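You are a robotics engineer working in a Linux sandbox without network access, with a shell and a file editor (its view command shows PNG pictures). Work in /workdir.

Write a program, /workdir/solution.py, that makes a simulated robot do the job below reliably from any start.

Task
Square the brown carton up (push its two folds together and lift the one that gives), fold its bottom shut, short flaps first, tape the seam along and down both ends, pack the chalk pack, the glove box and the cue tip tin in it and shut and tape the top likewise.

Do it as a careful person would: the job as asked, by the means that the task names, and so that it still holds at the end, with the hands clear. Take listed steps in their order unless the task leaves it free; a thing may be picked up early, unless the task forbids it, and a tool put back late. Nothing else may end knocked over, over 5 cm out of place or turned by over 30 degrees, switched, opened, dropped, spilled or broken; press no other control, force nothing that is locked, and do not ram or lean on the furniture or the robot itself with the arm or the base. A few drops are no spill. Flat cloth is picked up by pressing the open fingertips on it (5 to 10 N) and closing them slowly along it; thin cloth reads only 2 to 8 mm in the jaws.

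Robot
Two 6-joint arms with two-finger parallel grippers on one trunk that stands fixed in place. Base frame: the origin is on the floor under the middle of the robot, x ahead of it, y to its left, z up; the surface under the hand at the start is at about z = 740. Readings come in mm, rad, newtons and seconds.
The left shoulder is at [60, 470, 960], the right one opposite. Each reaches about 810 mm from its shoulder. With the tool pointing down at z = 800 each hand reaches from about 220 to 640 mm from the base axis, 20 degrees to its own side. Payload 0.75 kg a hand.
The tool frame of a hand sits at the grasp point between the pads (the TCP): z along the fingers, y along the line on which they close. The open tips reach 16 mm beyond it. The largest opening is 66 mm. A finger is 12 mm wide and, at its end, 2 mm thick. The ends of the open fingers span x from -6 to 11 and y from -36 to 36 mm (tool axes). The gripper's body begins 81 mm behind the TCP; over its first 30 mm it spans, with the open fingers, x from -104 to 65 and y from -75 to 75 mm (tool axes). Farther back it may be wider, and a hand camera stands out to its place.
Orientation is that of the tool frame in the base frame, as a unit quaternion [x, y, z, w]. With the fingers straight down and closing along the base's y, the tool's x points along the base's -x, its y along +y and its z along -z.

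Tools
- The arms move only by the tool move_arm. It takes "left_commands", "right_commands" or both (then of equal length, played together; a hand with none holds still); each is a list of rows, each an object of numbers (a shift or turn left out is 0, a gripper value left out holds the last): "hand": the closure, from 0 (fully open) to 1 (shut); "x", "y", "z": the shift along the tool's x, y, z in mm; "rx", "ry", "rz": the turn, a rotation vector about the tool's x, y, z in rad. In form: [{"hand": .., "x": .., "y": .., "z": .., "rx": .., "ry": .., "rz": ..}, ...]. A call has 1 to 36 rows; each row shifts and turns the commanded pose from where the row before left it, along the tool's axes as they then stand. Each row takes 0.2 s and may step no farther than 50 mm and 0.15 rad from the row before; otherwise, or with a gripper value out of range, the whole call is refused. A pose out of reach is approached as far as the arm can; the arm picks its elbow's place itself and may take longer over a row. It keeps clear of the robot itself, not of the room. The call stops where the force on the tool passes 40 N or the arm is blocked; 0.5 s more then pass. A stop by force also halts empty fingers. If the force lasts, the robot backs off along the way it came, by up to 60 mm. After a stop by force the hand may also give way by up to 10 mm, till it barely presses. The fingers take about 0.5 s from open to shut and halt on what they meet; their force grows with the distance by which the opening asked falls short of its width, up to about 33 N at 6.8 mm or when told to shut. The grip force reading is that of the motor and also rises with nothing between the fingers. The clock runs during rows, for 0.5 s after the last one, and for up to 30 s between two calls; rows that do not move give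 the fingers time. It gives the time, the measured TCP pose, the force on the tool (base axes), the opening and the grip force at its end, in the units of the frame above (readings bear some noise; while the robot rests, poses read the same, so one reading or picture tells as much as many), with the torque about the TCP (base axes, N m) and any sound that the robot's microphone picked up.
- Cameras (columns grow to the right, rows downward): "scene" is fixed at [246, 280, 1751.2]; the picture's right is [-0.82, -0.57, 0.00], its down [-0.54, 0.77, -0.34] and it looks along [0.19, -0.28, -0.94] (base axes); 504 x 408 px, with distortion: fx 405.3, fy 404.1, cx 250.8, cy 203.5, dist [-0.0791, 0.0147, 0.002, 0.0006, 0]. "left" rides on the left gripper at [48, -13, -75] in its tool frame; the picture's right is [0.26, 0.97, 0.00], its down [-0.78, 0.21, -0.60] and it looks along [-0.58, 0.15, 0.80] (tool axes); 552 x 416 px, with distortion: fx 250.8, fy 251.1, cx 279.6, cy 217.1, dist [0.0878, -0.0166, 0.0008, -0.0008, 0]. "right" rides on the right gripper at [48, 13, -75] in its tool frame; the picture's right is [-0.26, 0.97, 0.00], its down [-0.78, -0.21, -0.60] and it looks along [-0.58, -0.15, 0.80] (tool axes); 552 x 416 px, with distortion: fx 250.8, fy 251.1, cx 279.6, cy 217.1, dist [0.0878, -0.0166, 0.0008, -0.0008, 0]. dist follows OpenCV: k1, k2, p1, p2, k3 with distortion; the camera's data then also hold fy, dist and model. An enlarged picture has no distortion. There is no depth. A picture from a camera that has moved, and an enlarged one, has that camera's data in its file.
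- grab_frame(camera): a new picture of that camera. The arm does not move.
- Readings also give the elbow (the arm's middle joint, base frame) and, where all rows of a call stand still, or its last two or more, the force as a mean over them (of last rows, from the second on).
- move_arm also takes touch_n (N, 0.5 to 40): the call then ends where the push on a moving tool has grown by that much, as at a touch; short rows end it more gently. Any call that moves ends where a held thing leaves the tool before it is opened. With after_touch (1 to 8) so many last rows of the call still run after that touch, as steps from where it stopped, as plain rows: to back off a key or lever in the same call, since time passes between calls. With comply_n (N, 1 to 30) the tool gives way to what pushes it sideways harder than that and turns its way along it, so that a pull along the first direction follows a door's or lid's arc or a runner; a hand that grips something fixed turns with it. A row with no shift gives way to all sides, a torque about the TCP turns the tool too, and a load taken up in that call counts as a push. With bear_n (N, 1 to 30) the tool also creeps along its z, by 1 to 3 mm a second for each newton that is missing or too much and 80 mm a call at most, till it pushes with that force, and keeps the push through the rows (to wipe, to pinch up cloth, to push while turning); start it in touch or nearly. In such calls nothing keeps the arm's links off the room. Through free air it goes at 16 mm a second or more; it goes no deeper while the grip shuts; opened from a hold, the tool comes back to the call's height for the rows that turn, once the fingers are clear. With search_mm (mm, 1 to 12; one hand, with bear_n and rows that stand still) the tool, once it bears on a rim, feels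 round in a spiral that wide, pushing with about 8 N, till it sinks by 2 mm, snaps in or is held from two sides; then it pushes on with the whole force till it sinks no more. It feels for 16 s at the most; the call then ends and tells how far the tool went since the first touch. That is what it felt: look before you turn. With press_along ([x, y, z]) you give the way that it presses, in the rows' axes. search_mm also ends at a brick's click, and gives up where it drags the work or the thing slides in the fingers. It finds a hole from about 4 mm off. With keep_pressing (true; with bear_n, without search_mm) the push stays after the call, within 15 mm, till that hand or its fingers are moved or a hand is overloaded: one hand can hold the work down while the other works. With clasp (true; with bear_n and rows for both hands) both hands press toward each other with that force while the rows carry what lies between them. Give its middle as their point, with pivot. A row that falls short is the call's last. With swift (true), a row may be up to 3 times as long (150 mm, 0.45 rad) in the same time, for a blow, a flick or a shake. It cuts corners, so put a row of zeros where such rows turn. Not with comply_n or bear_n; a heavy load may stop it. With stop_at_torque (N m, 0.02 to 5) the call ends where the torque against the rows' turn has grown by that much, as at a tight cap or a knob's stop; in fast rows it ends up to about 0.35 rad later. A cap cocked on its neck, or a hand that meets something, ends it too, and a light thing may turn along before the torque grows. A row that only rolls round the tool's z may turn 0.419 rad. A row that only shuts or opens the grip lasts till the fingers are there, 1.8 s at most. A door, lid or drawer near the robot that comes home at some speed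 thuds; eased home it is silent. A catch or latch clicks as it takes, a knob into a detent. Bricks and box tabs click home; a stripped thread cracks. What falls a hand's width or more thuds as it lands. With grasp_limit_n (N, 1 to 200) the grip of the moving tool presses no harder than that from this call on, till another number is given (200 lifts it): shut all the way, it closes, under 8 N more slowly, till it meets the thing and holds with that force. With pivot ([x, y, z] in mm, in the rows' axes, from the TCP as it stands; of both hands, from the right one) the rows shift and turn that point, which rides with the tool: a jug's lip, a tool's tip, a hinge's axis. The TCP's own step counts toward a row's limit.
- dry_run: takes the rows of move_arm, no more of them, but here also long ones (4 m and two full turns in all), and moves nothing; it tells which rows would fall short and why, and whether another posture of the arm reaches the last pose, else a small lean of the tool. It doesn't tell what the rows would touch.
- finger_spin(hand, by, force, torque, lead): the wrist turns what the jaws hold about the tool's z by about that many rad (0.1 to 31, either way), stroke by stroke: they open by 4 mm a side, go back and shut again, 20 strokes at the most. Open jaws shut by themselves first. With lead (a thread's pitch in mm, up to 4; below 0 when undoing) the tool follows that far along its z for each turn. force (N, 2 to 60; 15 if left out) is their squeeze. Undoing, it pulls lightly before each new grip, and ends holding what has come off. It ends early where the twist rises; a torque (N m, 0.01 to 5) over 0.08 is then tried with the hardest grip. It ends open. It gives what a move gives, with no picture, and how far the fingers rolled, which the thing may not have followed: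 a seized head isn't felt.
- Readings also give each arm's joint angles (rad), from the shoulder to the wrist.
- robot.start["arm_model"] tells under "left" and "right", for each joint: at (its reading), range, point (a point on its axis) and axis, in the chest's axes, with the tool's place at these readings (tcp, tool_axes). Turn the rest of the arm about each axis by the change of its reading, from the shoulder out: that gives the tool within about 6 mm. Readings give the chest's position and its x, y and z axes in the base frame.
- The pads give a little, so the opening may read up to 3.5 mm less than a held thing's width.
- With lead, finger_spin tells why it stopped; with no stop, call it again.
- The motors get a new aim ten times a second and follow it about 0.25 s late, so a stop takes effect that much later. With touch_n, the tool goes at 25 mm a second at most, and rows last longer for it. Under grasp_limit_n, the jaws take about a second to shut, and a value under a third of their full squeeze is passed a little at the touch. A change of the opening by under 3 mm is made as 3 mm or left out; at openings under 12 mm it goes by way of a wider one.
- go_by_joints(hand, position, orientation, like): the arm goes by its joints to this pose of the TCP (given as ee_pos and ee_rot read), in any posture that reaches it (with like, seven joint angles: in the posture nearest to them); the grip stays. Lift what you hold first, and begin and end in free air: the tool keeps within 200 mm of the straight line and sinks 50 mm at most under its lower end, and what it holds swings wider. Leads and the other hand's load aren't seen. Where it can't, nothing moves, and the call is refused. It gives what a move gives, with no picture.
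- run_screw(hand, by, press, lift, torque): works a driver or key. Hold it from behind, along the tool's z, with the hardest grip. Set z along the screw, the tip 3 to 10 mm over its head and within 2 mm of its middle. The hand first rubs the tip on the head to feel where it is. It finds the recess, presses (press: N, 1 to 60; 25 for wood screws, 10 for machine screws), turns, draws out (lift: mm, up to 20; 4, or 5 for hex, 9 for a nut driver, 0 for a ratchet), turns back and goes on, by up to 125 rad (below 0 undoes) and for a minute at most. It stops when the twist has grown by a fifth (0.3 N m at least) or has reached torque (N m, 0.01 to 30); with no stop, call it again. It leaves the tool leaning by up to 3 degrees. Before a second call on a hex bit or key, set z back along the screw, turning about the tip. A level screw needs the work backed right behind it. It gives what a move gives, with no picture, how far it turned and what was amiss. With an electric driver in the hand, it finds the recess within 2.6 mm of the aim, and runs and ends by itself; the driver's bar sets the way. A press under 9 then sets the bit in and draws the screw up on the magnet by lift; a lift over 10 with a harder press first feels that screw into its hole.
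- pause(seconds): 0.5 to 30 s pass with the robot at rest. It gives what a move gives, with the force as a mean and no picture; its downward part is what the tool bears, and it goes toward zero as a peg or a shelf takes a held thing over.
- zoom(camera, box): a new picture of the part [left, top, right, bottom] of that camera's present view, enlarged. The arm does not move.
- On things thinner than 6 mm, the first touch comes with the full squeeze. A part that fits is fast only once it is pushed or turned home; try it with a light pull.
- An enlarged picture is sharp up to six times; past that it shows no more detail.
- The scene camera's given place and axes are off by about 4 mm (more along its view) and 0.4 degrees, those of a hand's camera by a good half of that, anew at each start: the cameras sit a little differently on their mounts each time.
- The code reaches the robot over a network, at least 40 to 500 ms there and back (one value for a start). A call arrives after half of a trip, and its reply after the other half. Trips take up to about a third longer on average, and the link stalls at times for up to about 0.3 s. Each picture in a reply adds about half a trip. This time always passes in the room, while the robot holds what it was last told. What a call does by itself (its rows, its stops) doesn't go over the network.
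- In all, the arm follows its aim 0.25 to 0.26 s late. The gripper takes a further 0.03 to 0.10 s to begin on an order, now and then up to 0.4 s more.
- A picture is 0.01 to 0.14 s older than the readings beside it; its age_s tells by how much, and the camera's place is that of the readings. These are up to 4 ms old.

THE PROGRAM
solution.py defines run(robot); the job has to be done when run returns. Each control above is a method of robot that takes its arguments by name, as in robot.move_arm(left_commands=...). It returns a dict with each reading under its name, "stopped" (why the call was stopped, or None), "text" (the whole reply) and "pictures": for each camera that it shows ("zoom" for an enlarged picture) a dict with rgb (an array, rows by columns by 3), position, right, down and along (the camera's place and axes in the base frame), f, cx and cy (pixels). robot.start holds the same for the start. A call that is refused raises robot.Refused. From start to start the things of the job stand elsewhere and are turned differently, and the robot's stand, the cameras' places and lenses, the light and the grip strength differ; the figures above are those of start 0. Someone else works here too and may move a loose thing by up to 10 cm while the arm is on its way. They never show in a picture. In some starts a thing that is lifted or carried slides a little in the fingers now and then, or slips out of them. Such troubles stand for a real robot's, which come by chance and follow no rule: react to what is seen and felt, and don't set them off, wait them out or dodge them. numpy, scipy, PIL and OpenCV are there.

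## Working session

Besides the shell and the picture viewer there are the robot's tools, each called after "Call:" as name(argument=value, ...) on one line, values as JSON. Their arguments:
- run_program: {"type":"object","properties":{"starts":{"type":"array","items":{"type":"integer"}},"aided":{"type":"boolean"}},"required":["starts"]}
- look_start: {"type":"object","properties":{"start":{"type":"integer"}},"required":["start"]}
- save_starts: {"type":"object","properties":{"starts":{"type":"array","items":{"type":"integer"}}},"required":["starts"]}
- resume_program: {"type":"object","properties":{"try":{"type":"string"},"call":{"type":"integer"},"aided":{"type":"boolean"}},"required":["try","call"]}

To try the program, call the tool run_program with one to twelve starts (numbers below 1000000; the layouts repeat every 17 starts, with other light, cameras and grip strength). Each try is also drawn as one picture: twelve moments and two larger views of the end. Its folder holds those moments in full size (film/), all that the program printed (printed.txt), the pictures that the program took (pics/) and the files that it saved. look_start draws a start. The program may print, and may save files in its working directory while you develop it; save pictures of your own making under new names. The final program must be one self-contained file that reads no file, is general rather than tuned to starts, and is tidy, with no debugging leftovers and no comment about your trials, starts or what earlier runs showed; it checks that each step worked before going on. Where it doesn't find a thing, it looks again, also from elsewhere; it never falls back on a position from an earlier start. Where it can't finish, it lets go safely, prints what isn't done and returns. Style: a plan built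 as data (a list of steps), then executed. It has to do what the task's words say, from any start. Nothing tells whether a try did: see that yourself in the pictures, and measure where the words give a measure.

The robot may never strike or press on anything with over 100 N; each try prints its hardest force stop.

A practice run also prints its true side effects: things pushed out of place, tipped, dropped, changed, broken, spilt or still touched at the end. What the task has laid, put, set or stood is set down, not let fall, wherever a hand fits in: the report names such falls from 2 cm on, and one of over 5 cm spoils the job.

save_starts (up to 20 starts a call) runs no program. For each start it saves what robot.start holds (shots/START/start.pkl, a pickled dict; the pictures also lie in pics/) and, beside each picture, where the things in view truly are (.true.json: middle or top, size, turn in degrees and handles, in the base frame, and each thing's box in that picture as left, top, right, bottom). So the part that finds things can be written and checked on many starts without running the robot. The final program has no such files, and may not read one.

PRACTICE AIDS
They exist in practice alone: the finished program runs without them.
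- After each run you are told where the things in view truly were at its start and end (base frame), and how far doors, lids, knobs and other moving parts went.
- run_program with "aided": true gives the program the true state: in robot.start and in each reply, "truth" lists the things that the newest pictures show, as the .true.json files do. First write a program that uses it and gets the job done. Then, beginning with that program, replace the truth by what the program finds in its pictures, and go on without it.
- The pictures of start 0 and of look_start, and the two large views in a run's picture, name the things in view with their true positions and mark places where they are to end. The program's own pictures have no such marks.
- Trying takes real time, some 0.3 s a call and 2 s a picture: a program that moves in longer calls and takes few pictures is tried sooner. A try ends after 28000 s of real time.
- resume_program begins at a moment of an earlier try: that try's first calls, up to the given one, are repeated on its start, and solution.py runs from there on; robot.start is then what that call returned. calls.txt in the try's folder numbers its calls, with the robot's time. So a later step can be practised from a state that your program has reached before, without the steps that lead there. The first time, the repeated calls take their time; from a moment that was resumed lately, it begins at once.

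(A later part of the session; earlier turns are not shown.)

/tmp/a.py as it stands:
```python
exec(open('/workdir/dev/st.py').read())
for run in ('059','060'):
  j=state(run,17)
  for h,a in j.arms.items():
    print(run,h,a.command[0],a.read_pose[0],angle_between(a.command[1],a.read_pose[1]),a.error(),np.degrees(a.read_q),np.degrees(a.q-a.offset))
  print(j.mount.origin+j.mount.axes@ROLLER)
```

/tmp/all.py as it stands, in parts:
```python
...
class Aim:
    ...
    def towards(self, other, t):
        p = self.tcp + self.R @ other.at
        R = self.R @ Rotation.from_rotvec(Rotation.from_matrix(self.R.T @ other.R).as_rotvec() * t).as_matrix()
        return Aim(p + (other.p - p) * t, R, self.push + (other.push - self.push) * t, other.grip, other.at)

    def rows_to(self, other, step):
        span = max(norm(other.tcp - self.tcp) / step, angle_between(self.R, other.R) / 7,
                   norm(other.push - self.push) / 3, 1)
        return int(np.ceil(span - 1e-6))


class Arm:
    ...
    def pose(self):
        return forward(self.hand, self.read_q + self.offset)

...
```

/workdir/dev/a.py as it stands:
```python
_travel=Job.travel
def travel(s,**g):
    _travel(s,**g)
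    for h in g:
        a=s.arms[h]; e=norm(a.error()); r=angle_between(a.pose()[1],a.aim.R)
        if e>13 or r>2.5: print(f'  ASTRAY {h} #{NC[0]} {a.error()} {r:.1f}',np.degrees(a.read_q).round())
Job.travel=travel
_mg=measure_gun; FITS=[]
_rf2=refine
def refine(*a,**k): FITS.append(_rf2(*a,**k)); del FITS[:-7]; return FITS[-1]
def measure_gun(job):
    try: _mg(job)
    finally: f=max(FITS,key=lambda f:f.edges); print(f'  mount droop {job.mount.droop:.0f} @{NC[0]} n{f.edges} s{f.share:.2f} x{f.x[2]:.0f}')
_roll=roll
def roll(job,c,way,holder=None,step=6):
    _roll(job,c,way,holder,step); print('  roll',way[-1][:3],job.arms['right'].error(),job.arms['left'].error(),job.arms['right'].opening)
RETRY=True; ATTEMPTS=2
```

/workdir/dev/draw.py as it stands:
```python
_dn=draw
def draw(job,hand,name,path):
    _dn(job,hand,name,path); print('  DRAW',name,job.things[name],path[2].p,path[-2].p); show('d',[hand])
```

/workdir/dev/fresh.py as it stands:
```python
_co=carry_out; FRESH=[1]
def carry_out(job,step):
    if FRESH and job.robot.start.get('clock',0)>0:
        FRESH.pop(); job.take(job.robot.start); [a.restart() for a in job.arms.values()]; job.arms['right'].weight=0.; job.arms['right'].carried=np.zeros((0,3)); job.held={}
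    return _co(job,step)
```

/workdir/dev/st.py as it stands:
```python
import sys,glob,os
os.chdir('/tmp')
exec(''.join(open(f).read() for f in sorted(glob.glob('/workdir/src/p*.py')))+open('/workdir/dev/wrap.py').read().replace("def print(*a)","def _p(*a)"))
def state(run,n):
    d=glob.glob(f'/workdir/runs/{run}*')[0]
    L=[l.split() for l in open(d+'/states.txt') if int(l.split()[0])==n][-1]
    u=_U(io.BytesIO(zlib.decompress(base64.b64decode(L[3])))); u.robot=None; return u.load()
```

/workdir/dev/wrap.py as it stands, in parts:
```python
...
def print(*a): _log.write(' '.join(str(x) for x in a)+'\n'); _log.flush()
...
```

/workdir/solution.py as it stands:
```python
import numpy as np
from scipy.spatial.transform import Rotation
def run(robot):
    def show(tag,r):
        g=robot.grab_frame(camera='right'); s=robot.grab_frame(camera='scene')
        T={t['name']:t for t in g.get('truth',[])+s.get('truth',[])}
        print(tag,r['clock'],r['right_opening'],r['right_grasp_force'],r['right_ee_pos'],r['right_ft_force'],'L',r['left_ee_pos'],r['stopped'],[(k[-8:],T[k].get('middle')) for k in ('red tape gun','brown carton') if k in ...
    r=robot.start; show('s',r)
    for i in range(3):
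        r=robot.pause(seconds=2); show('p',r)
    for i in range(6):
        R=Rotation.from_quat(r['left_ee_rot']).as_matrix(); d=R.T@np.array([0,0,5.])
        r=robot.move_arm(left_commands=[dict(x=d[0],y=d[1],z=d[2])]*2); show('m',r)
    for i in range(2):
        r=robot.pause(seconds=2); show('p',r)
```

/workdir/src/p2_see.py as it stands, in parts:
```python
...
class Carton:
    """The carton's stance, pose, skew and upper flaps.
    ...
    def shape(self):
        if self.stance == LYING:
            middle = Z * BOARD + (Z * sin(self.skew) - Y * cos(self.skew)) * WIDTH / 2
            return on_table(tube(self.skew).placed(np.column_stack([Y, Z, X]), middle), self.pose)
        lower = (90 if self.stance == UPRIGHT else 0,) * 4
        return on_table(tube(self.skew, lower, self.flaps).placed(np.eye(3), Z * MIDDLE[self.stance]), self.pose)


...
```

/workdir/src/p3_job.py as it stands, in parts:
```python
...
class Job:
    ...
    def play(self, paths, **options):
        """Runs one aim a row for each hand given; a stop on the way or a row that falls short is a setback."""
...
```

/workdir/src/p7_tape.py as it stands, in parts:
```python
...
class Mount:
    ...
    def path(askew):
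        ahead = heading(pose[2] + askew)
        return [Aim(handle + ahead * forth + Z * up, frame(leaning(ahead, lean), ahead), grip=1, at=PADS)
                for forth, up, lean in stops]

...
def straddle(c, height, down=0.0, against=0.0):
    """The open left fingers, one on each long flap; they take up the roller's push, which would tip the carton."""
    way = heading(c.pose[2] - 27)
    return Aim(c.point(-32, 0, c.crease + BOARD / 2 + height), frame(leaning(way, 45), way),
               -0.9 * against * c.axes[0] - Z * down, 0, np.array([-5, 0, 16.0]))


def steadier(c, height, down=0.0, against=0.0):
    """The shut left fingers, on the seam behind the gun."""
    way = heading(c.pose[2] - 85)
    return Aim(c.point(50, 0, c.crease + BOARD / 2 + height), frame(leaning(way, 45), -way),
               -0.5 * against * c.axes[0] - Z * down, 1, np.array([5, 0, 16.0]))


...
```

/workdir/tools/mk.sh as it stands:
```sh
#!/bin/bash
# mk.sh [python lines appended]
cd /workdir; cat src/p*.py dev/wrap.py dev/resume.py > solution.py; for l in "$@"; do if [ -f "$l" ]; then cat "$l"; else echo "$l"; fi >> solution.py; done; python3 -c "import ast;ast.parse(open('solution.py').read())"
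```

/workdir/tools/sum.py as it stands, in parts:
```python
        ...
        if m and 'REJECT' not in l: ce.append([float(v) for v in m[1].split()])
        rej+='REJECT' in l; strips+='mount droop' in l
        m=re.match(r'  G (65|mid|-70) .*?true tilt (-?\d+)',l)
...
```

```bash
cd /workdir && grep -n "class Aim" -A48 src/p1_base.py | head -130; grep -n "class Arm" -A95 src/p1_base.py | sed -n 1,100p
```

```text
133:class Aim:
134-    """Where the tool's point `at` is to be, the tool's axes, its push there and its closure."""
135-    p: np.ndarray
136-    R: np.ndarray
137-    push: np.ndarray = field(default_factory=ZERO.copy)
138-    grip: float = None
139-    at: np.ndarray = field(default_factory=ZERO.copy)
140-
141-    @property
142-    def tcp(self):
143-        return self.p - self.R @ self.at
144-
145-    def but(self, shift=ZERO, **changes):
146-        return replace(self, p=self.p + shift, **changes)
147-
148-    def towards(self, other, t):
149-        p = self.tcp + self.R @ other.at
150-        R = self.R @ Rotation.from_rotvec(Rotation.from_matrix(self.R.T @ other.R).as_rotvec() * t).as_matrix()
151-        return Aim(p + (other.p - p) * t, R, self.push + (other.push - self.push) * t, other.grip, other.at)
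152-
153-    def rows_to(self, other, step):
154-        span = max(norm(other.tcp - self.tcp) / step, angle_between(self.R, other.R) / 7,
155-                   norm(other.push - self.push) / 3, 1)
156-        return int(np.ceil(span - 1e-6))
157-
158-
159-class Arm:
160-    """One arm: turns true tool poses and pushes into rows for its soft, slightly misread joints."""
161-
162-    def __init__(self, hand, reading):
163-        self.hand = hand
164-        self.offset = np.zeros(6)
165-        self.lag = np.zeros(6)
166-        self.weight, self.weight_at = 0.0, ZERO
167-        self.carried = np.zeros((0, 3))
168-        self.read(reading)
169-        self.restart()
170-
171-    def read(self, reading):
172-        h = self.hand
173-        self.read_pose = np.array(reading[h + "_ee_pos"], float), Rotation.from_quat(reading[h + "_ee_rot"]).as_matrix()
174-        self.read_q = inverse(h, *self.read_pose)
175-        self.opening, self.angles = reading[h + "_opening"], reading[h + "_joint angles"]
176-
177-    def restart(self):
178-        """Go on from where the arm stands; the robot's commanded pose is then known only roughly."""
179-        self.command, self.anchored = self.read_pose, False
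180-        self.q = self.read_q + self.offset
181-        self.aim = Aim(*self.pose())
159:class Arm:
160-    """One arm: turns true tool poses and pushes into rows for its soft, slightly misread joints."""
161-
162-    def __init__(self, hand, reading):
163-        self.hand = hand
164-        self.offset = np.zeros(6)
165-        self.lag = np.zeros(6)
166-        self.weight, self.weight_at = 0.0, ZERO
167-        self.carried = np.zeros((0, 3))
168-        self.read(reading)
169-        self.restart()
170-
171-    def read(self, reading):
172-        h = self.hand
173-        self.read_pose = np.array(reading[h + "_ee_pos"], float), Rotation.from_quat(reading[h + "_ee_rot"]).as_matrix()
174-        self.read_q = inverse(h, *self.read_pose)
175-        self.opening, self.angles = reading[h + "_opening"], reading[h + "_joint angles"]
176-
177-    def restart(self):
178-        """Go on from where the arm stands; the robot's commanded pose is then known only roughly."""
179-        self.command, self.anchored = self.read_pose, False
180-        self.q = self.read_q + self.offset
181-        self.aim = Aim(*self.pose())
182-
183-    def trim(self, offset):
184-        self.q = self.q + offset - self.offset
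185-        self.aim = Aim(*forward(self.hand, self.q))
186-        self.offset = offset
187-
188-    def pose(self):
189-        return forward(self.hand, self.read_q + self.offset)
190-
191-    def error(self):
192-        p, R = self.pose()
193-        return p + R @ self.aim.at - self.aim.p
194-
195-    def margin(self, q):
196-        return joint_margin(q - self.offset)
197-
198-    def joints_for(self, aim):
199-        return inverse(self.hand, aim.tcp, aim.R)
200-
201-    def ease(self, aims):
202-        """How far, in degrees, a path keeps from the joints' limits and from jumps of the wrist."""
203-        q = self.joints_for(aims[0])
204-        worst = self.margin(q)
205-        for a, b in zip(aims, aims[1:]):
206-            n = a.rows_to(b, 40)
207-            for k in range(1, n + 1):
208-                if worst < 0:
209-                    return worst
210-                last, q = q, self.joints_for(a.towards(b, k / n))
211-                worst = min(worst, self.margin(q), 45 - np.degrees(np.abs(q - last).max()))
212-        return worst
213-
214-    def row(self, aim):
215-        q = self.joints_for(aim)
216-        if self.margin(q) < -3 or np.abs(q - self.q).max() > 0.8:
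217-            raise Setback(f"the {self.hand} arm cannot reach {np.round(aim.tcp)}")
218-        self.lag = np.clip(self.lag + (q - self.q) / 0.003, -1, 1)
219-        self.q, self.aim = q, aim
220-        p, R, points, axes = chain(self.hand, q)
221-
222-        def torques(at, force):
223-            return np.array([axis @ cross(at - point, force) for point, axis in zip(points, axes)]) / 1000
224-
225-        give = (torques(aim.p, aim.push) + torques(p + R @ self.weight_at, Z * self.weight)) / JOINT_STIFFNESS
226-        sag = torques(p - R[:, 2] * 120, Z) * JOINT_SAG
227-        p, R = forward(self.hand, q - self.offset + give + sag + JOINT_FRICTION * self.lag)
228-        p0, R0 = self.command
229-        shift, spin = R0.T @ (p - p0), Rotation.from_matrix(R0.T @ R).as_rotvec()
230-        shift *= 49.5 / max(49.5, norm(shift))
231-        spin *= 0.149 / max(0.149, norm(spin))
232-        self.command = p0 + R0 @ shift, R0 @ Rotation.from_rotvec(spin).as_matrix()
233-        row = dict(zip(("x", "y", "z", "rx", "ry", "rz"), map(float, [*shift, *spin])))
234-        if aim.grip is not None:
235-            row["hand"] = float(aim.grip)
236-        return row
```

```bash
cd /workdir && cat src/p*.py > solution.py && cat >> solution.py <<'E'

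def run(robot):
    job=Job(robot); L=job.arms['left']; Rr=job.arms['right']
    c=Carton(UPRIGHT,np.array([373.,-117.5,5.]))
    d=(L.pose()[0]-straddle(c,0).tcp); print('off',d)
    c=Carton(UPRIGHT,np.array([373.+d[0],-117.5+d[1],5.]))
    ahead,left=c.axes
    stops=[straddle(c, 0), straddle(c, 18), straddle(c, 50).but(left * 90), steadier(c, 90).but(left * 110 - ahead * 30)]
    here=straddle(c,0,19); path=[]
    for there,st in zip(stops,(8,10,20,30)):
        n=here.rows_to(there,st); path+=[here.towards(there,k/n) for k in range(1,n+1)]; here=there; print(len(path))
    for k in [9]+list(range(11,len(path)+1,2)):
        part=path[:9] if k==9 else path[k-2:k]
        try: job.play({'left':part})
        except Setback as e: print(e)
        g=robot.grab_frame(camera='right'); s=robot.grab_frame(camera='scene')
        print(k,g['clock'] if 'clock' in g else '',Rr.opening,Rr.read_pose[0],L.read_pose[0],L.opening)
        if Rr.opening<10: break
E
```

```text
(no output)
```

Call:
resume_program(try="120_start153", call=493)

```text
start 153: the program ran to its end; ended at 892 s after 40 calls; force stops 0; side effects: tape gun is still touched; picture: runs/124_start153/film.png
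truly, at the start (base frame, mm): brown carton middle [453.0, -30.0, 742.0], turned -91.0 degrees; chalk pack middle [568.0, 331.0, 753.0], turned 122.0 degrees; brown carton inside top [408.0, -29.0, 818.0], turned -91.0 degrees; glove box middle [475.0, 191.0, 756.0], turned 31.0 degrees; cue tip tin middle [331.0, 147.0, 752.0], turned -173.0 degrees; brown carton back bottom flap middle [361.0, -178.0, 751.0], turned to 0.0 degrees (shut 90.0, open 0.0); brown carton front bottom flap middle [364.0, -28.0, 742.0], turned to 0.0 degrees (shut 90.0, open 0.0); brown carton right bottom flap middle [364.0, -213.0, 744.0], turned to -0.0 degrees (shut 90.0, open 0.0); brown carton left bottom flap middle [369.0, 7.0, 748.0], turned to 0.0 degrees (shut 90.0, open 0.0); brown carton back wall middle [450.0, -180.0, 751.0], turned to 178.0 degrees (shut 90.0, open 0.0); brown carton right wall middle [449.0, -215.0, 744.0], turned to 2.0 degrees (shut 90.0, open 0.0); brown carton left wall middle [454.0, 5.0, 748.0], turned to 2.0 degrees (shut 90.0, open 0.0); brown carton back top flap middle [539.0, -182.0, 751.0], turned to 0.0 degrees (shut 90.0, open 0.0); brown carton right top flap middle [534.0, -217.0, 744.0], turned to -0.0 degrees (shut 90.0, open 0.0); brown carton front top flap middle [542.0, -32.0, 742.0], turned to 0.0 degrees (shut 90.0, open 0.0); brown carton left top flap middle [539.0, 3.0, 748.0], turned to 0.0 degrees (shut 90.0, open 0.0)
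truly, at the end (base frame, mm): brown carton middle [361.0, -42.0, 792.0], turned 5.0 degrees; chalk pack middle [452.0, -94.0, 760.0], turned -84.0 degrees; glove box middle [397.0, -101.0, 762.0], turned 96.0 degrees; red tape gun middle [416.0, -91.0, 988.0], turned 5.0 degrees; brown carton front top flap middle [364.0, -80.0, 843.0], turned to 90.2 degrees (shut 90.0, open 0.0); brown carton right top flap middle [444.0, -113.0, 839.0], turned to 90.1 degrees (shut 90.0, open 0.0); brown carton left top flap middle [297.0, -122.0, 839.0], turned to 90.0 degrees (shut 90.0, open 0.0); brown carton back top flap middle [377.0, -164.0, 866.0], turned to 53.2 degrees (shut 90.0, open 0.0); brown carton front bottom flap middle [364.0, -80.0, 742.0], turned to 90.0 degrees (shut 90.0, open 0.0); brown carton left wall middle [259.0, -127.0, 792.0], turned to 87.4 degrees (shut 90.0, open 0.0); brown carton back wall middle [380.0, -194.0, 792.0], turned to 92.6 degrees (shut 90.0, open 0.0); brown carton back bottom flap middle [377.0, -156.0, 742.0], turned to 90.0 degrees (shut 90.0, open 0.0); leaflet middle [754.0, -110.0, 873.0], turned -95.0 degrees
truly, parts that move: brown carton back bottom flap turns from 90 (shut) to 0 (open) degrees: 0 at the start, 0 to 90 on the way, 90 at the end; brown carton front bottom flap turns from 90 (shut) to 0 (open) degrees: 0 at the start, 0 to 90 on the way, 90 at the end; brown carton right bottom flap turns from 90 (shut) to 0 (open) degrees: -0 at the start, -0 to -0 on the way, -0 at the end; brown carton left bottom flap turns from 90 (shut) to 0 (open) degrees: 0 at the start, 0 to 0 on the way, 0 at the end; brown carton back wall turns from 90 (shut) to 0 (open) degrees: 178 at the start, 92.6 to 178 on the way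, 92.6 at the end; brown carton right wall turns from 90 (shut) to 0 (open) degrees: 2 at the start, 2 to 87.4 on the way, 87.4 at the end; brown carton left wall turns from 90 (shut) to 0 (open) degrees: 2 at the start, 2 to 87.4 on the way, 87.4 at the end; brown carton back top flap turns from 90 (shut) to 0 (open) degrees: 0 at the start, 0 to 90.3 on the way, 53.2 at the end
off [-14.50997176 -10.22477172   0.2507576 ]
7
9
14
34
9  26.1 [ 325.3 -119.1 1060.1] [ 320.3 -127.6  875.4] 66.0
11  26.1 [ 325.1 -119.1 1059.9] [315.6 -92.4 885.8] 66.0
13  26.1 [ 324.9 -119.2 1059.9] [313.3 -57.2 899.9] 66.0
15  26.1 [ 324.7 -119.2 1059.9] [312.6 -38.3 909.7] 0.0
17  26.1 [ 324.6 -119.3 1059.9] [318.6 -36.  913.8] 0.0
19  26.1 [ 324.5 -119.2 1060.2] [324.7 -34.4 918.5] 0.0
21  26.1 [ 324.3 -119.3 1060.2] [329.8 -32.1 923.5] 0.0
23  26.1 [ 324.2 -119.3 1060.2] [335.9 -30.7 927.7] 0.0
25  26.1 [ 324.1 -119.3 1060.2] [342.2 -26.6 930.7] 0.0
27  26.1 [ 324.  -119.4 1060.2] [348.8 -22.3 935.2] 0.0
29  26.1 [ 323.8 -119.6 1059.8] [353.9 -19.1 939.1] 0.0
31  26.1 [ 323.7 -119.6 1059.8] [359.9 -14.6 942.3] 0.0
33  26.1 [ 323.6 -119.6 1059.8] [365.6 -11.6 944.8] 0.0
```

```bash
cd /workdir && P=($(ls runs/124_start153/pics/*.png | sort -t/ -k4 -n)); python3 - <<E
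import cv2,numpy as np
P="${P[@]}".split()
R=[p for p in P if 'right' in p]; S=[p for p in P if 'scene' in p]
ims=[]
for i in (0,2,len(R)-1):
    r=cv2.imread(R[i]); s=cv2.imread(S[i])[60:330,170:420]; s=cv2.resize(s,None,fx=2.3,fy=2.3,interpolation=cv2.INTER_CUBIC); r=cv2.resize(r[:260,100:420],(s.shape[1],467),interpolation=cv2.INTER_CUBIC)
    ims.append(np.vstack([s,r]))
cv2.imwrite('/tmp/m.png',np.clip(np.hstack(ims)*1.35,0,255).astype(np.uint8))
E
```

```text
(no output)
```

View /tmp/m.png

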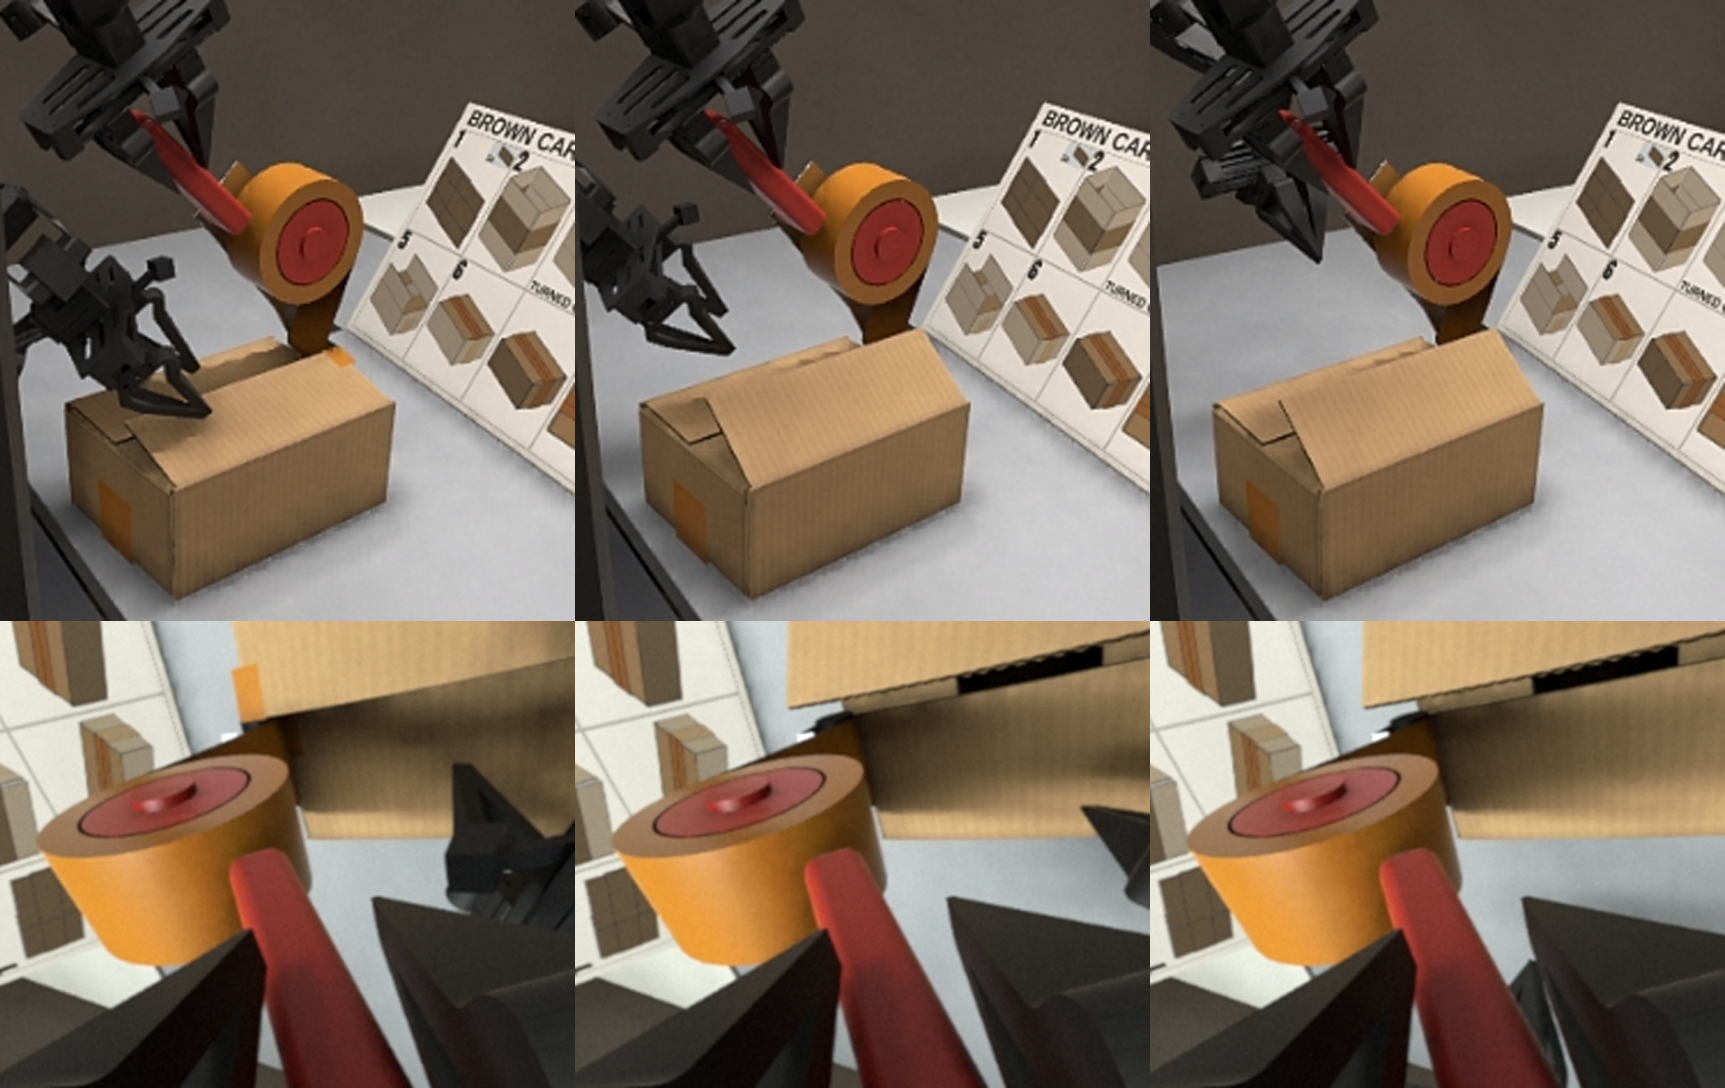

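```bash
cd /workdir && for d in runs/118_start*; do echo -n "${d##*start} "; grep -E "mount droop|roll \(65" $d/log.txt | sed -E 's/  roll \(65, 12, 38\)//; s/mount droop/D/; s/ +/ /g' | tr '\n' '|' | cut -c1-260; echo; done; cat dev/wrap.py | head -70
```

```text
128  D 70 @217 n71 s0.99 x2| D 71 @438 n73 s0.97 x1|

129  D 72 @202 n71 s0.99 x-1| D 72 @428 n71 s0.99 x-1|

130  D 76 @245 n76 s1.00 x2| D 77 @486 n77 s0.97 x3|

131  D 72 @199 n73 s0.97 x2| D 74 @420 n75 s1.00 x1|

132  D 68 @208 n62 s1.00 x2| D 68 @435 n61 s1.00 x1|

133  D 67 @216 n71 s0.96 x-3| D 67 @447 n70 s0.95 x-2|

134  D 77 @226 n78 s0.97 x1| D 75 @452 n79 s0.99 x-0|

135  D 76 @233 n80 s0.99 x2| D 73 @464 n76 s0.99 x-0|

136  D 68 @230 n68 s1.00 x0| D 67 @456 n64 s0.98 x1|

137  D 72 @183 n75 s1.00 x-1| D 69 @404 n72 s1.00 x-1|

138  D 74 @223 n74 s0.99 x0| D 75 @449 n77 s1.00 x-1|

139  D 74 @229 n75 s0.97 x3| D 73 @457 n76 s0.97 x3|


# ======================= dev wrapper
import pickle, base64, io, time, zlib, traceback
np.set_printoptions(precision=1, suppress=True, linewidth=220)
_log=open('log.txt','a'); T={}; J=[None]; NC=[0]
def print(*a): _log.write(' '.join(str(x) for x in a)+'\n'); _log.flush()
class Proxy:
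    def __init__(s,r): s._r=r; s.start=r.start; s.Refused=r.Refused; s.t=r.start.get('clock',0); s.last=r.start
    def __getattr__(s,n):
        f=getattr(s._r,n)
        def g(**k):
            t0=s.t; r=f(**k); NC[0]+=1; s.t=r.get('clock',s.t)
            if 'left_ee_pos' in r: s.last=r
            if r.get('truth'):
                for t in r['truth']: T[t['name']]=dict(t,n=NC[0])
            for key in r:
                if ('sound' in key or 'heard' in key) and r[key]: print('  SOUND',key,s.t,str(r[key])[:100])
            odd=[l for l in r.get('text','').splitlines() if l.strip() and l.split(':')[0] not in r and 'picture' not in l[:30]]
            if odd: open('texts.txt','a').write(f"#{NC[0]} {n} {' | '.join(odd)[:600]}\n")
            if n=='move_arm' and not r.get('stopped') and s.t-t0<0.2*max(len(k.get(h+'_commands',[])) for h in SIDE): print('  SHORT',s.t-t0,r['text'][:900])
            if r.get('stopped'): print('  STOP',s.t,r['stopped'][:250])
            return r
        return g
class _P(pickle.Pickler):
    def persistent_id(s,o):
        if isinstance(o,Proxy): return 'robot'
        if isinstance(o,View): return 'none'
        if isinstance(o,type) and globals().get(o.__name__) is o: return 'c'+o.__name__
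class _U(pickle.Unpickler):
    def persistent_load(s,i): return s.robot if i=='robot' else None if i=='none' else globals()[i[1:]]
def dump(job,i):
    b=io.BytesIO(); _P(b).dump(job); open('states.txt','a').write(f'{i} {NC[0]} {job.robot.t} {base64.b64encode(zlib.compress(b.getvalue())).decode()}\n')
def tstate():
    s=''; c=T.get('brown carton'); n=max([t['n'] for t in T.values()]+[0])
    for k,t in sorted(T.items(),key=lambda v:v[0].split()[::-1]):
        if 'now' in t and t['n']>=n-3 and abs(t['now'])>0.9:
            w=k.split()[2:]; s+=f" {''.join(x[0] if x!='bottom' else 'B' for x in w[:-1])}{'W' if w[-1]=='wall' else ''}={t['now']:.0f}"
    for k in ITEMS:
        t=T.get(k); f=T.get('brown carton')
        if t and f and t['n']>=n-3 and t['centre'][1]<90 and J[0].carton.stance==UPRIGHT:
            s+=f" {k[:2]}{np.r_[J[0].carton.local(np.array(t['centre'])),t['centre'][2]].round()}"
    return s
def tpose(c):
    n=max([t['n'] for t in T.values()]+[0]); g=lambda k:T[k] if k in T and T[k]['n']>=n-3 else None
    f=g('brown carton')
    if not f: return None
    if c.stance==LYING: return np.array([*f['centre'][:2],c.pose[2]+wrap(f['yaw']+90-c.pose[2],180)])
    yaw=c.pose[2]+wrap(f['yaw']-c.pose[2],180); w=heading(yaw+90); p=np.array(f['centre'],float); p=p+w*76.75*np.sign((c.point(0,0,0)-p)@w)
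    return np.array([p[0],p[1],yaw])
def show(tag,hands=SIDE):
    j=J[0]
    for h in hands:
        a=j.arms[h]; print(f"  {tag} t={j.robot.t:.0f} {h[0]} aim{a.aim.p} err{a.error()} re{angle_between(a.pose()[1],a.aim.R):.1f} F{np.array(j.robot.last[h+'_ft_force'])} op{a.opening}")
def snap(tag,target=None,radius=200):
    j=J[0]; j.views(j.carton_middle() if target is None else target,radius,()); t=tpose(j.carton)
    print(f'  {tag} t={j.robot.t:.0f} #{NC[0]}',None if t is None else t,'tilt',T.get('brown carton',{}).get('tilt'),tstate())
_refine=refine; LASTFIT=[None]
def refine(*a,**k): LASTFIT[0]=_refine(*a,**k); return LASTFIT[0]
def fs(): f=LASTFIT[0]; return f'n{f.edges} s{f.share:.2f} d{f.doubt[:3].max():.1f}' if f else ''
_find_carton=find_carton
def find_carton(views,e):
    c=_find_carton(views,e); x=LASTFIT[0].x; t=tpose(e.given(x))
    print(f'  carton #{NC[0]}',x,fs(),'' if c else 'REJECT','err',None if t is None else x[:3]-t,tstate()); return c
_find_thing=find_thing
def find_thing(views,names,g):
    LASTFIT[0]=None; s=_find_thing(views,names,g); name=s.name if s else names[0]; t=T.get('red tape gun' if 'gun' in name else name)
    if t and name==UPTURNED_GUN: t=dict(t,centre=list(np.array(t['centre'])+turn(Z*t['yaw'])@[-152,0,0]),yaw=t['yaw']+180)
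    if t and name in ON_EDGE: t=dict(t,centre=list(np.array(t['centre'])+turn(Z*t['yaw'])@[30,0,0]))
    x=s.pose if s else None
    print(f'  {name} #{NC[0]}',x,f'm{s.merit/1000:.0f}' if s else fs(),'err',None if x is None or t is None else np.r_[x[:2]-t['centre'][:2],wrap(x[2]-t['yaw'],KINDS[name].period or 1e-6)],'' if x is not None else t and np.array(t['centre'])); return s
```

```bash
cd /workdir && cat dev/tilt.py; echo ----; wc -l dev/a.py dev/draw.py dev/fresh.py; grep -l "roll (65" runs/*/log.txt | sed 's/_start.*//' | uniq -c | tail -8; grep -A12 "mount droop" runs/118_start133/log.txt | tail -14 | cut -c1-200; sed -n 70,120p dev/wrap.py; ls dev
```

```text
def gun_truth():
    t=T['red tape gun']; C=np.array(t['centre'],float); H=np.array(t['handles'][0],float); v=C-H
    lean=np.degrees(np.arctan2(norm(v[:2]),-v[2]))-12.6
    x=leaning(heading(t['yaw']),lean); r=cross(heading(t['yaw']),Z); y0=cross(r,x)
    s=np.clip((cos(t['tilt']))/y0[2],-1,1); z=r*np.sqrt(1-s*s)+y0*s
    return C,np.column_stack([x,cross(z,x),z]),lean
def gstat(job,tag):
    job.robot.grab_frame(camera='scene'); t=T.get('red tape gun')
    if not t or t['n']!=NC[0]: job.robot.grab_frame(camera='right'); t=T.get('red tape gun')
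    c=job.carton; tp=tpose(c); tp=c.pose if tp is None else tp
    C,A,lean=gun_truth(); loc=lambda p:(turn(-Z*tp[2])@(p-np.r_[tp[:2],c.crease+BOARD/2]))
    ro=loc(C+A@[142,-51,0]); ha=loc(np.array(t['handles'][0],float))
    a=job.arms['right']; p,R=a.pose(); B=R@job.mount.axes; pr=loc(p+R@(job.mount.origin+job.mount.axes@ROLLER)); ph=loc(p+R@PADS)
    ax=lambda M:wrap(np.degrees(np.arctan2(M[1,2],M[0,2]))+90-tp[2])
    print(f"  G {tag} #{NC[0]} true tilt {t['tilt']-90} axis {ax(A):.0f} lean {lean:.0f} roller {ro} handle_y {ha[1]:.0f} | read tilt {-np.degrees(np.arcsin(B[2,2])):.1f} axis {ax(B):.1f} roller_y {pr[1]:.0f} handle_y {ph[1]:.0f} marg {a.margin(a.q):.0f}")
def roll(job,c,way,holder=None,step=6):
    if way is ALONG_THE_SEAM:
        a=np.array(OVER_THE_FAR_EDGE[-1],float); b=np.array(way[0],float)
        _roll(job,c,(tuple((a+b)/2),),holder,step); gstat(job,'mid')
    if way[0]==STICKING_ON[0]: _roll(job,c,way[:2],holder,step); gstat(job,"far"); way=way[2:]
    _roll(job,c,way,holder,step)
    if way is not DOWN_THE_FAR_END and way is not CLEAR_OF_THE_END and way is not CUTTING and way is not PULLING_OFF: gstat(job,str(way[-1][0]))
----
  17 dev/a.py
   3 dev/draw.py
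   5 dev/fresh.py
  25 total
      1 runs/098
      9 runs/099
     12 runs/100
      1 runs/102
      1 runs/104
      8 runs/105
      1 runs/107
      2 runs/117
--
  mount droop 67 @447 n70 s0.95 x-2
  carton #450 [ 371.8 -114.2    5.3   87.7   51.9   88.    53.5   88. ] n148 s0.89 d0.8  err [1.1 1.3 0.3]  bB=90 fB=90 lB=90 rB=90 bt=53 ft=53 lt=90 rt=89 bW=93 lW=87 rW=87 gl[ 29.  16. 762.] ch[ 85.
  SOUND heard 875.5 rip
  G far #455 true tilt 3 axis -2 lean 12 roller [123.7   7.5 -41.2] handle_y -6 | read tilt 0.0 axis 2.3 roller_y 0 handle_y 2 marg 38
  SOUND heard 883.1 rip, rip, rip, rip
  G 65 #457 true tilt 0 axis -1 lean 35 roller [65.5  1.6  8.8] handle_y 3 | read tilt -2.2 axis -0.5 roller_y -1 handle_y 10 marg 40
  SOUND heard 894.0 rip, rip
  G mid #460 true tilt 0 axis 0 lean 38 roller [-3.4  0.9  8.8] handle_y 1 | read tilt -2.0 axis -0.7 roller_y -1 handle_y 9 marg 41
  SOUND heard 897.4 rip, rip
  G -70 #462 true tilt 1 axis -1 lean 41 roller [-71.2   2.7   8. ] handle_y 1 | read tilt -1.9 axis -0.5 roller_y -1 handle_y 9 marg 48
  SOUND heard 908.8 rip, rip
  G -126 #465 true tilt 0 axis 1 lean 51 roller [-127.3    5.8  -53.7] handle_y 3 | read tilt -0.5 axis -2.8 roller_y -2 handle_y 9 marg 46
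  SOUND heard 913.4 snap
    print(f'  {name} #{NC[0]}',x,f'm{s.merit/1000:.0f}' if s else fs(),'err',None if x is None or t is None else np.r_[x[:2]-t['centre'][:2],wrap(x[2]-t['yaw'],KINDS[name].period or 1e-6)],'' if x is not None else t and np.array(t['centre'])); return s
_fit_trims=fit_trims
def fit_trims(views,m,c):
    r=_fit_trims(views,m,c); t=tpose(c); print('  trims',len(views),f'res {r[2]:.2f}','err',None if t is None else r[0]-t,r[1]['left'][6:],r[1]['right'][6:]); return r
import json
_view=Job.view
def view(s,camera,box=None):
    v=_view(s,camera,box); open('views.txt','a').write(json.dumps([NC[0],camera,np.median(s.greys[camera] or [np.full(3,135.)],0).tolist(),None if v.joints is None else v.joints.tolist(),v.C.tolist(),v.R.tolist()])+'\n'); return v
Job.view=view
FIRST,LAST=0,99
def run(robot):
    px=Proxy(robot); first=0
    if robot.start.get('clock',0)>0:
        first,NC[0],_,b=RESUME; u=_U(io.BytesIO(zlib.decompress(base64.b64decode(b)))); u.robot=px; job=u.load(); [job.__dict__.setdefault(k,v) for k,v in Job(px).__dict__.items()]; job.view('scene')
    else: job=Job(px)
    J[0]=job
    for i,step in list(enumerate(PLAN+CLOSING))[first:LAST+1]:
        dump(job,i); print(f'== {i} {step.title} t={px.t:.0f} #{NC[0]}')
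        try: ok=carry_out(job,step) if RETRY else step.action(job,*step.arguments) or True
        except Exception: print(" <".join(f.name for f in traceback.extract_tb(__import__("sys").exc_info()[2])[1:]),"\nEXC",traceback.format_exc().splitlines()[-1]); return
        if not ok: print('GAVE UP'); return
    dump(job,i+1); print(f'== end t={px.t:.0f} #{NC[0]}')
RETRY=False
a.py
allsurv.py
cal1.py
cal2.py
cal3.py
draw.py
drop.py
e1.py
e10.py
e11.py
e12.py
e13.py
e14.py
e15.py
e16.py
e17.py
e18.py
e19.py
e2.py
e20.py
e3.py
e4.py
e5.py
e6.py
e7.py
e8.py
e9.py
edge.py
fresh.py
fresh2.py
g.py
g2.py
gun1.py
ident.py
ident2.py
kin.py
ld.py
lib0.py
lib1.py
mc.py
off.py
p7_old.py
pk.py
probe.py
resume.py
sag.py
see1.py
split.py
sq.py
st.py
steps1.py
t1.py
t10.py
t11.py
t12.py
t13.py
t14.py
t15.py
t16.py
t17.py
t18.py
t19.py
t2.py
t20.py
t21.py
t22.py
t23.py
t24.py
t25.py
t3.py
t30.py
t31.py
t32.py
t33.py
t34.py
t4.py
t40.py
t41.py
t42.py
t43.py
t44.py
t45.py
t46.py
t47.py
t48.py
t49.py
t5.py
t50.py
t51.py
t52.py
t53.py
t54.py
t55.py
t56.py
t57.py
t58.py
t6.py
t60.py
t7.py
t70.py
t71.py
t72.py
t8.py
t80.py
t81.py
t82.py
t9.py
t90.py
t91.py
t92.py
t93.py
t94.py
tilt.py
tm.py
tm2.py
v.py
vis.py
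wrap.py
x1.py
x10.py
x2.py
x3.py
x4.py
x5.py
x6.py
x7.py
x8.py
x9.py
y.py
z.py
```

```bash
cd /workdir && grep -h "roll (65" runs/099_*/log.txt runs/100_*/log.txt runs/105_*/log.txt runs/117_*/log.txt | sed -E 's/  roll \(65, 12, 38\)//; s/ +/ /g' | awk '{printf "%s  ;", $0} NR%3==0{print ""}' | cut -c1-200; echo; grep -h "G 65" runs/118_*/log.txt | sed -E 's/.*true //; s/\| read.*//; s/ +/ /g' | awk '{printf "%s  ;", $0} NR%3==0{print ""}'; grep -n "def holds" -A8 src/p*.py
```

```text
 [-3.1 -1.9 -2.4] [-4.1 -2. -1.7] 22.4  ; [-4.9 -3.3 -0.2] [-6.6 -2.4 -1.6] 22.2  ; [-2.1 -2. 0.6] [-4.5 -1.2 -3.8] 22.3  ;
 [-2. -3. 2.2] [-4.9 -1.3 -4. ] 22.0  ; [-3.8 -1. -0.1] [-0.6 0.5 -2.9] 22.2  ; [-3.2 -2.2 -0.8] [-4.9 -1.3 -3.1] 22.6  ;
 [-3.1 -3.1 0.2] [-4.6 -0.1 -2.3] 22.3  ; [-1.8 -1.1 2.8] [-3.8 -0.7 -2.7] 21.8  ; [-2.8 -0.3 -3.1] [-1.8 -0.6 -3. ] 22.8  ;
 [-0.5 0.9 -2.8] [-3.7 -0.1 -3.7] 23.0  ; [-2. 0.5 -1.4] [-2.6 -0.7 -2.3] 22.6  ; [-0.2 0.4 0. ] [-2.5 -1.3 -2.7] 22.2  ;
 [-2.4 -0.3 0.9] [-2.5 0.6 -3. ] 22.2  ; [-0.4 -1.1 2.1] [-2.3 1.1 -3.2] 22.0  ; [-2.9 -1.3 0.5] [-4.1 -2. -2.4] 22.1  ;
 [-0.9 -3.1 2.6] [-4.8 -2.4 -2.7] 21.9  ; [-1.9 -3.5 -1.9] [-2. -0.6 -3.3] 22.6  ; [-0.9 -2.3 0. ] [-1.4 -1.4 -3.4] 22.1  ;
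 [-5.7 -2.1 -3.4] [-1.7 -0.6 -3.6] 22.7  ; [-5.6 -4.8 -2.3] [-2.6 0.4 -3.7] 22.6  ; [-5.5 -2.3 -3. ] [-0.7 -0.7 -2.2] 22.9  ;
 [-4.1 -2.6 -2.7] [-0.1 -0.9 -2.6] 22.7  ; [-5.2 -2.4 -0.9] [-2.7 0.6 -0.8] 22.2  ; [-3.7 -3.4 -0.1] [-3. -0.9 -1.2] 22.1  ;
 [-4. 0.7 0.9] [-2.4 -0.5 -3.4] 22.1  ; [-3.9 1.9 1. ] [-3.8 -0.1 -3.5] 22.1  ; [-4. -1.3 -3.1] [-3.2 -0.6 -2.8] 22.9  ;
 [-3. -0.1 -3.2] [-1.5 0.8 -3.4] 22.9  ; [-5.5 -1. -1. ] [-1.8 0.2 -2.1] 22.3  ; [-3.2 -3.1 -1.5] [-2.9 -0.8 -2.5] 22.5  ;
 [-2.8 -0.8 0.2] [-5.2 -0.6 -1.6] 22.1  ; [-0.5 0.2 2.1] [-4.1 -0.3 -2.3] 22.0  ; [-4. -2. -3.2] [-4.4 -1.5 -0.9] 22.7  ;
 [-4.4 -1.6 -2.5] [-4.4 -1.9 -1.1] 22.7  ; [-4. -1.5 -2.7] [-0.7 0.1 -3.2] 22.6  ; [-1.4 0. -2.8] [-1.8 -0.2 -3.3] 22.6  ;
 [-4.3 -0.9 0.3] [-1.5 -0.9 -3. ] 22.3  ; [-2.6 1.6 -0.8] [-1. -2.6 -3.4] 22.3  ; [-1.9 -2.2 4. ] [-0.6 -1.2 -2.3] 23.0  ;
 [-8.1 -2.5 -3.8] [-2.2 -1.5 -2.3] 22.7  ; [-4.9 -3.4 -2.7] [-2.2 -0.1 -2.5] 22.4  ; [-5.4 -1.1 -3.4] [-3. 1.4 -2.6] 22.9  ;
 [-4.2 -1. -3.5] [-3.3 0.9 -3. ] 22.9  ; [-2.9 -0.9 -1.6] [-2.7 -3.2 -2.3] 22.9  ; [-3.7 -2.4 -1.2] [-4.9 -3.4 -2.8] 22.7  ;
 [-6.7 -2.6 -3.2] [-2.6 -1.4 -2.3] 22.7  ; [-4.2 -4.9 -3.2] [-3. -0.8 -2.3] 22.7  ; [-4.5 -2. -2.5] [-3.2 0.6 -2.9] 22.9  ;
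 [-5.2 -0.6 -2.9] [-1.8 -0.1 -3.2] 22.9  ; [-2.5 -2.5 0.6] [-4.1 -2. -1.8] 22.1  ; [-0.2 -3.3 2.1] [-2.4 -1.3 -2.1] 21.9  ;
 [-1.9 -1.8 1.2] [-3.2 -0.2 -4.6] 22.7  ; [-2.3 -2.3 -1.8] [-2.5 -0.3 -5. ] 22.4  ; [-2.4 -2.1 2.9] [-2.5 -0.2 -2.7] 22.8  ;
 [-3.4 -1.5 -2.4] [-4.2 -0. -3.3] 22.8  ; [-0.3 -2. 1.9] [-2.2 -0.1 -1.7] 22.1  ; [-2.6 0.6 2.7] [-2.7 -0.9 -2.1] 21.8  ;
 [-3.5 -1.2 -3.3] [-3.5 -1. -2. ] 22.7  ; [-0.7 -2.3 -3.4] [-4.1 -1.1 -2.3] 22.7  ; [-2.2 -3.9 0.6] [-2.4 -1.6 -4.2] 22.0  ;
 [-6. -2.2 -4. ] [-0.5 -0.7 -3.4] 22.8  ;

tilt 0 axis -1 lean 33 roller [52.6 0.3 9.6] handle_y 3   ;tilt -2 axis -1 lean 32 roller [49.1 -4. 8.9] handle_y 6   ;tilt 0 axis -2 lean 35 roller [60.2 -6. 8.8] handle_y -1   ;
tilt -1 axis -1 lean 35 roller [61.1 -2.3 8.4] handle_y 3   ;tilt 0 axis 0 lean 35 roller [60.9 -0.6 9. ] handle_y -0   ;tilt 0 axis 0 lean 34 roller [46.2 3.8 8.9] handle_y 4   ;
tilt 0 axis -1 lean 35 roller [56.1 -2.8 9.7] handle_y -1   ;tilt 0 axis -2 lean 35 roller [59.1 0.3 9.1] handle_y 4   ;tilt 1 axis -1 lean 35 roller [55.3 -0.9 9.7] handle_y -3   ;
tilt 0 axis 0 lean 34 roller [56.3 4. 9. ] handle_y 3   ;tilt 0 axis 0 lean 35 roller [56.1 -4.1 9.7] handle_y -4   ;tilt 0 axis -1 lean 35 roller [65.5 1.6 8.8] handle_y 3   ;
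tilt 0 axis 0 lean 35 roller [58.1 -4.1 9.7] handle_y -4   ;tilt 0 axis -1 lean 34 roller [55.4 -3.3 8.6] handle_y -1   ;tilt 0 axis 0 lean 34 roller [55.1 -3.4 9.1] handle_y -4   ;
tilt 0 axis -1 lean 34 roller [54. 1.9 9.6] handle_y 4   ;tilt 1 axis -0 lean 35 roller [57.1 -1.9 9.7] handle_y -5   ;tilt 0 axis 1 lean 35 roller [57.6 5.5 8.2] handle_y 4   ;
tilt 0 axis 0 lean 34 roller [57.9 -3. 9.1] handle_y -3   ;tilt 0 axis 0 lean 33 roller [56. 1.7 8.3] handle_y 3   ;tilt 0 axis -1 lean 35 roller [57. -2.8 9.7] handle_y -2   ;
tilt -1 axis -1 lean 33 roller [50.4 -2.7 9.3] handle_y 4   ;tilt 0 axis 0 lean 34 roller [55.4 0.3 8.8] handle_y 1   ;tilt 0 axis -2 lean 33 roller [56.9 1.4 9.3] handle_y 5   ;
src/p5_items.py:81:def holds(job, hand, width):
src/p5_items.py-82-    return width - 7 < job.arms[hand].opening < width + 4
src/p5_items.py-83-
src/p5_items.py-84-
src/p5_items.py-85-def sighted(job, name, hand, target):
src/p5_items.py-86-    """Corrects a thing's pose, where it can, by a look from a hand that hovers near it; False if it is no longer there."""
src/p5_items.py-87-    pose, views = job.things[name], job.views_past_carton(target, 60 + KINDS[name].size[0] / 2, hand)
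src/p5_items.py-88-    seen = find_thing(views, [name], job.things)
src/p5_items.py-89-    if seen is None:
```

```bash
cd /workdir && cp -r src src_ctx19 && sed -i 's/marg {a.margin(a.q):.0f}")/marg {a.margin(a.q):.0f} op {a.opening} F {job.robot.last["right_grasp_force"]}")/; s/\["right_grasp_force"\]/[RGF]/' dev/tilt.py && sed -i '1i RGF="right_grasp_force"' dev/tilt.py && tools/mk.sh dev/a.py dev/draw.py dev/tilt.py "ATTEMPTS=4" "LAST=16"
```

```text
(no output)
```

Call:
run_program(starts=[153], aided=true)

```text
start 153: the program ran to its end; ended at 912 s after 522 calls; force stops 0; side effects: tape gun is still touched; picture: runs/125_start153/film.png
truly, at the start (base frame, mm): brown carton middle [453.0, -30.0, 742.0], turned -91.0 degrees; chalk pack middle [568.0, 331.0, 753.0], turned 122.0 degrees; brown carton inside top [408.0, -29.0, 818.0], turned -91.0 degrees; glove box middle [475.0, 191.0, 756.0], turned 31.0 degrees; cue tip tin middle [331.0, 147.0, 752.0], turned -173.0 degrees; brown carton back bottom flap middle [361.0, -178.0, 751.0], turned to 0.0 degrees (shut 90.0, open 0.0); brown carton front bottom flap middle [364.0, -28.0, 742.0], turned to 0.0 degrees (shut 90.0, open 0.0); brown carton right bottom flap middle [364.0, -213.0, 744.0], turned to -0.0 degrees (shut 90.0, open 0.0); brown carton left bottom flap middle [369.0, 7.0, 748.0], turned to 0.0 degrees (shut 90.0, open 0.0); brown carton back wall middle [450.0, -180.0, 751.0], turned to 178.0 degrees (shut 90.0, open 0.0); brown carton right wall middle [449.0, -215.0, 744.0], turned to 2.0 degrees (shut 90.0, open 0.0); brown carton left wall middle [454.0, 5.0, 748.0], turned to 2.0 degrees (shut 90.0, open 0.0); brown carton back top flap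 middle [539.0, -182.0, 751.0], turned to 0.0 degrees (shut 90.0, open 0.0); brown carton right top flap middle [534.0, -217.0, 744.0], turned to -0.0 degrees (shut 90.0, open 0.0); brown carton front top flap middle [542.0, -32.0, 742.0], turned to 0.0 degrees (shut 90.0, open 0.0); brown carton left top flap middle [539.0, 3.0, 748.0], turned to 0.0 degrees (shut 90.0, open 0.0)
truly, at the end (base frame, mm): brown carton middle [364.0, -40.0, 792.0], turned 5.0 degrees; chalk pack middle [456.0, -96.0, 760.0], turned -84.0 degrees; brown carton inside top [371.0, -116.0, 748.0], turned 5.0 degrees; glove box middle [401.0, -98.0, 762.0], turned 97.0 degrees; brown carton front top flap middle [368.0, -78.0, 843.0], turned to 90.3 degrees (shut 90.0, open 0.0); red tape gun middle [495.0, -345.0, 987.0], turned 17.0 degrees; brown carton right top flap middle [448.0, -111.0, 839.0], turned to 90.1 degrees (shut 90.0, open 0.0); brown carton back top flap middle [381.0, -154.0, 843.0], turned to 90.2 degrees (shut 90.0, open 0.0); brown carton left top flap middle [301.0, -121.0, 839.0], turned to 90.0 degrees (shut 90.0, open 0.0); brown carton front bottom flap middle [368.0, -78.0, 742.0], turned to 90.0 degrees (shut 90.0, open 0.0); brown carton right bottom flap middle [448.0, -111.0, 745.0], turned to 89.7 degrees (shut 90.0, open 0.0); brown carton back wall middle [385.0, -192.0, 792.0], turned to 92.6 degrees (shut 90.0, open 0.0); brown carton left wall middle [263.0, -127.0, 792.0], turned to 87.4 degrees (shut 90.0, open 0.0); brown carton back bottom flap middle [381.0, -154.0, 742.0], turned to 90.0 degrees (shut 90.0, open 0.0); leaflet middle [754.0, -110.0, 873.0], turned -95.0 degrees
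truly, parts that move: brown carton back bottom flap turns from 90 (shut) to 0 (open) degrees: 0 at the start, 0 to 90.3 on the way, 90 at the end; brown carton front bottom flap turns from 90 (shut) to 0 (open) degrees: 0 at the start, -1.8 to 90.3 on the way, 90 at the end; brown carton right bottom flap turns from 90 (shut) to 0 (open) degrees: -0 at the start, -0 to 150.1 on the way, 89.7 at the end; brown carton left bottom flap turns from 90 (shut) to 0 (open) degrees: 0 at the start, 0 to 149.6 on the way, 89.7 at the end; brown carton back wall turns from 90 (shut) to 0 (open) degrees: 178 at the start, 45 to 178 on the way, 92.6 at the end; brown carton right wall turns from 90 (shut) to 0 (open) degrees: 2 at the start, 2 to 135 on the way, 87.4 at the end; brown carton left wall turns from 90 (shut) to 0 (open) degrees: 2 at the start, 2 to 135 on the way, 87.4 at the end; brown carton back top flap turns from 90 (shut) to 0 (open) degrees: 0 at the start, -46.9 to 90.3 on the way, 90.2 at the end
```

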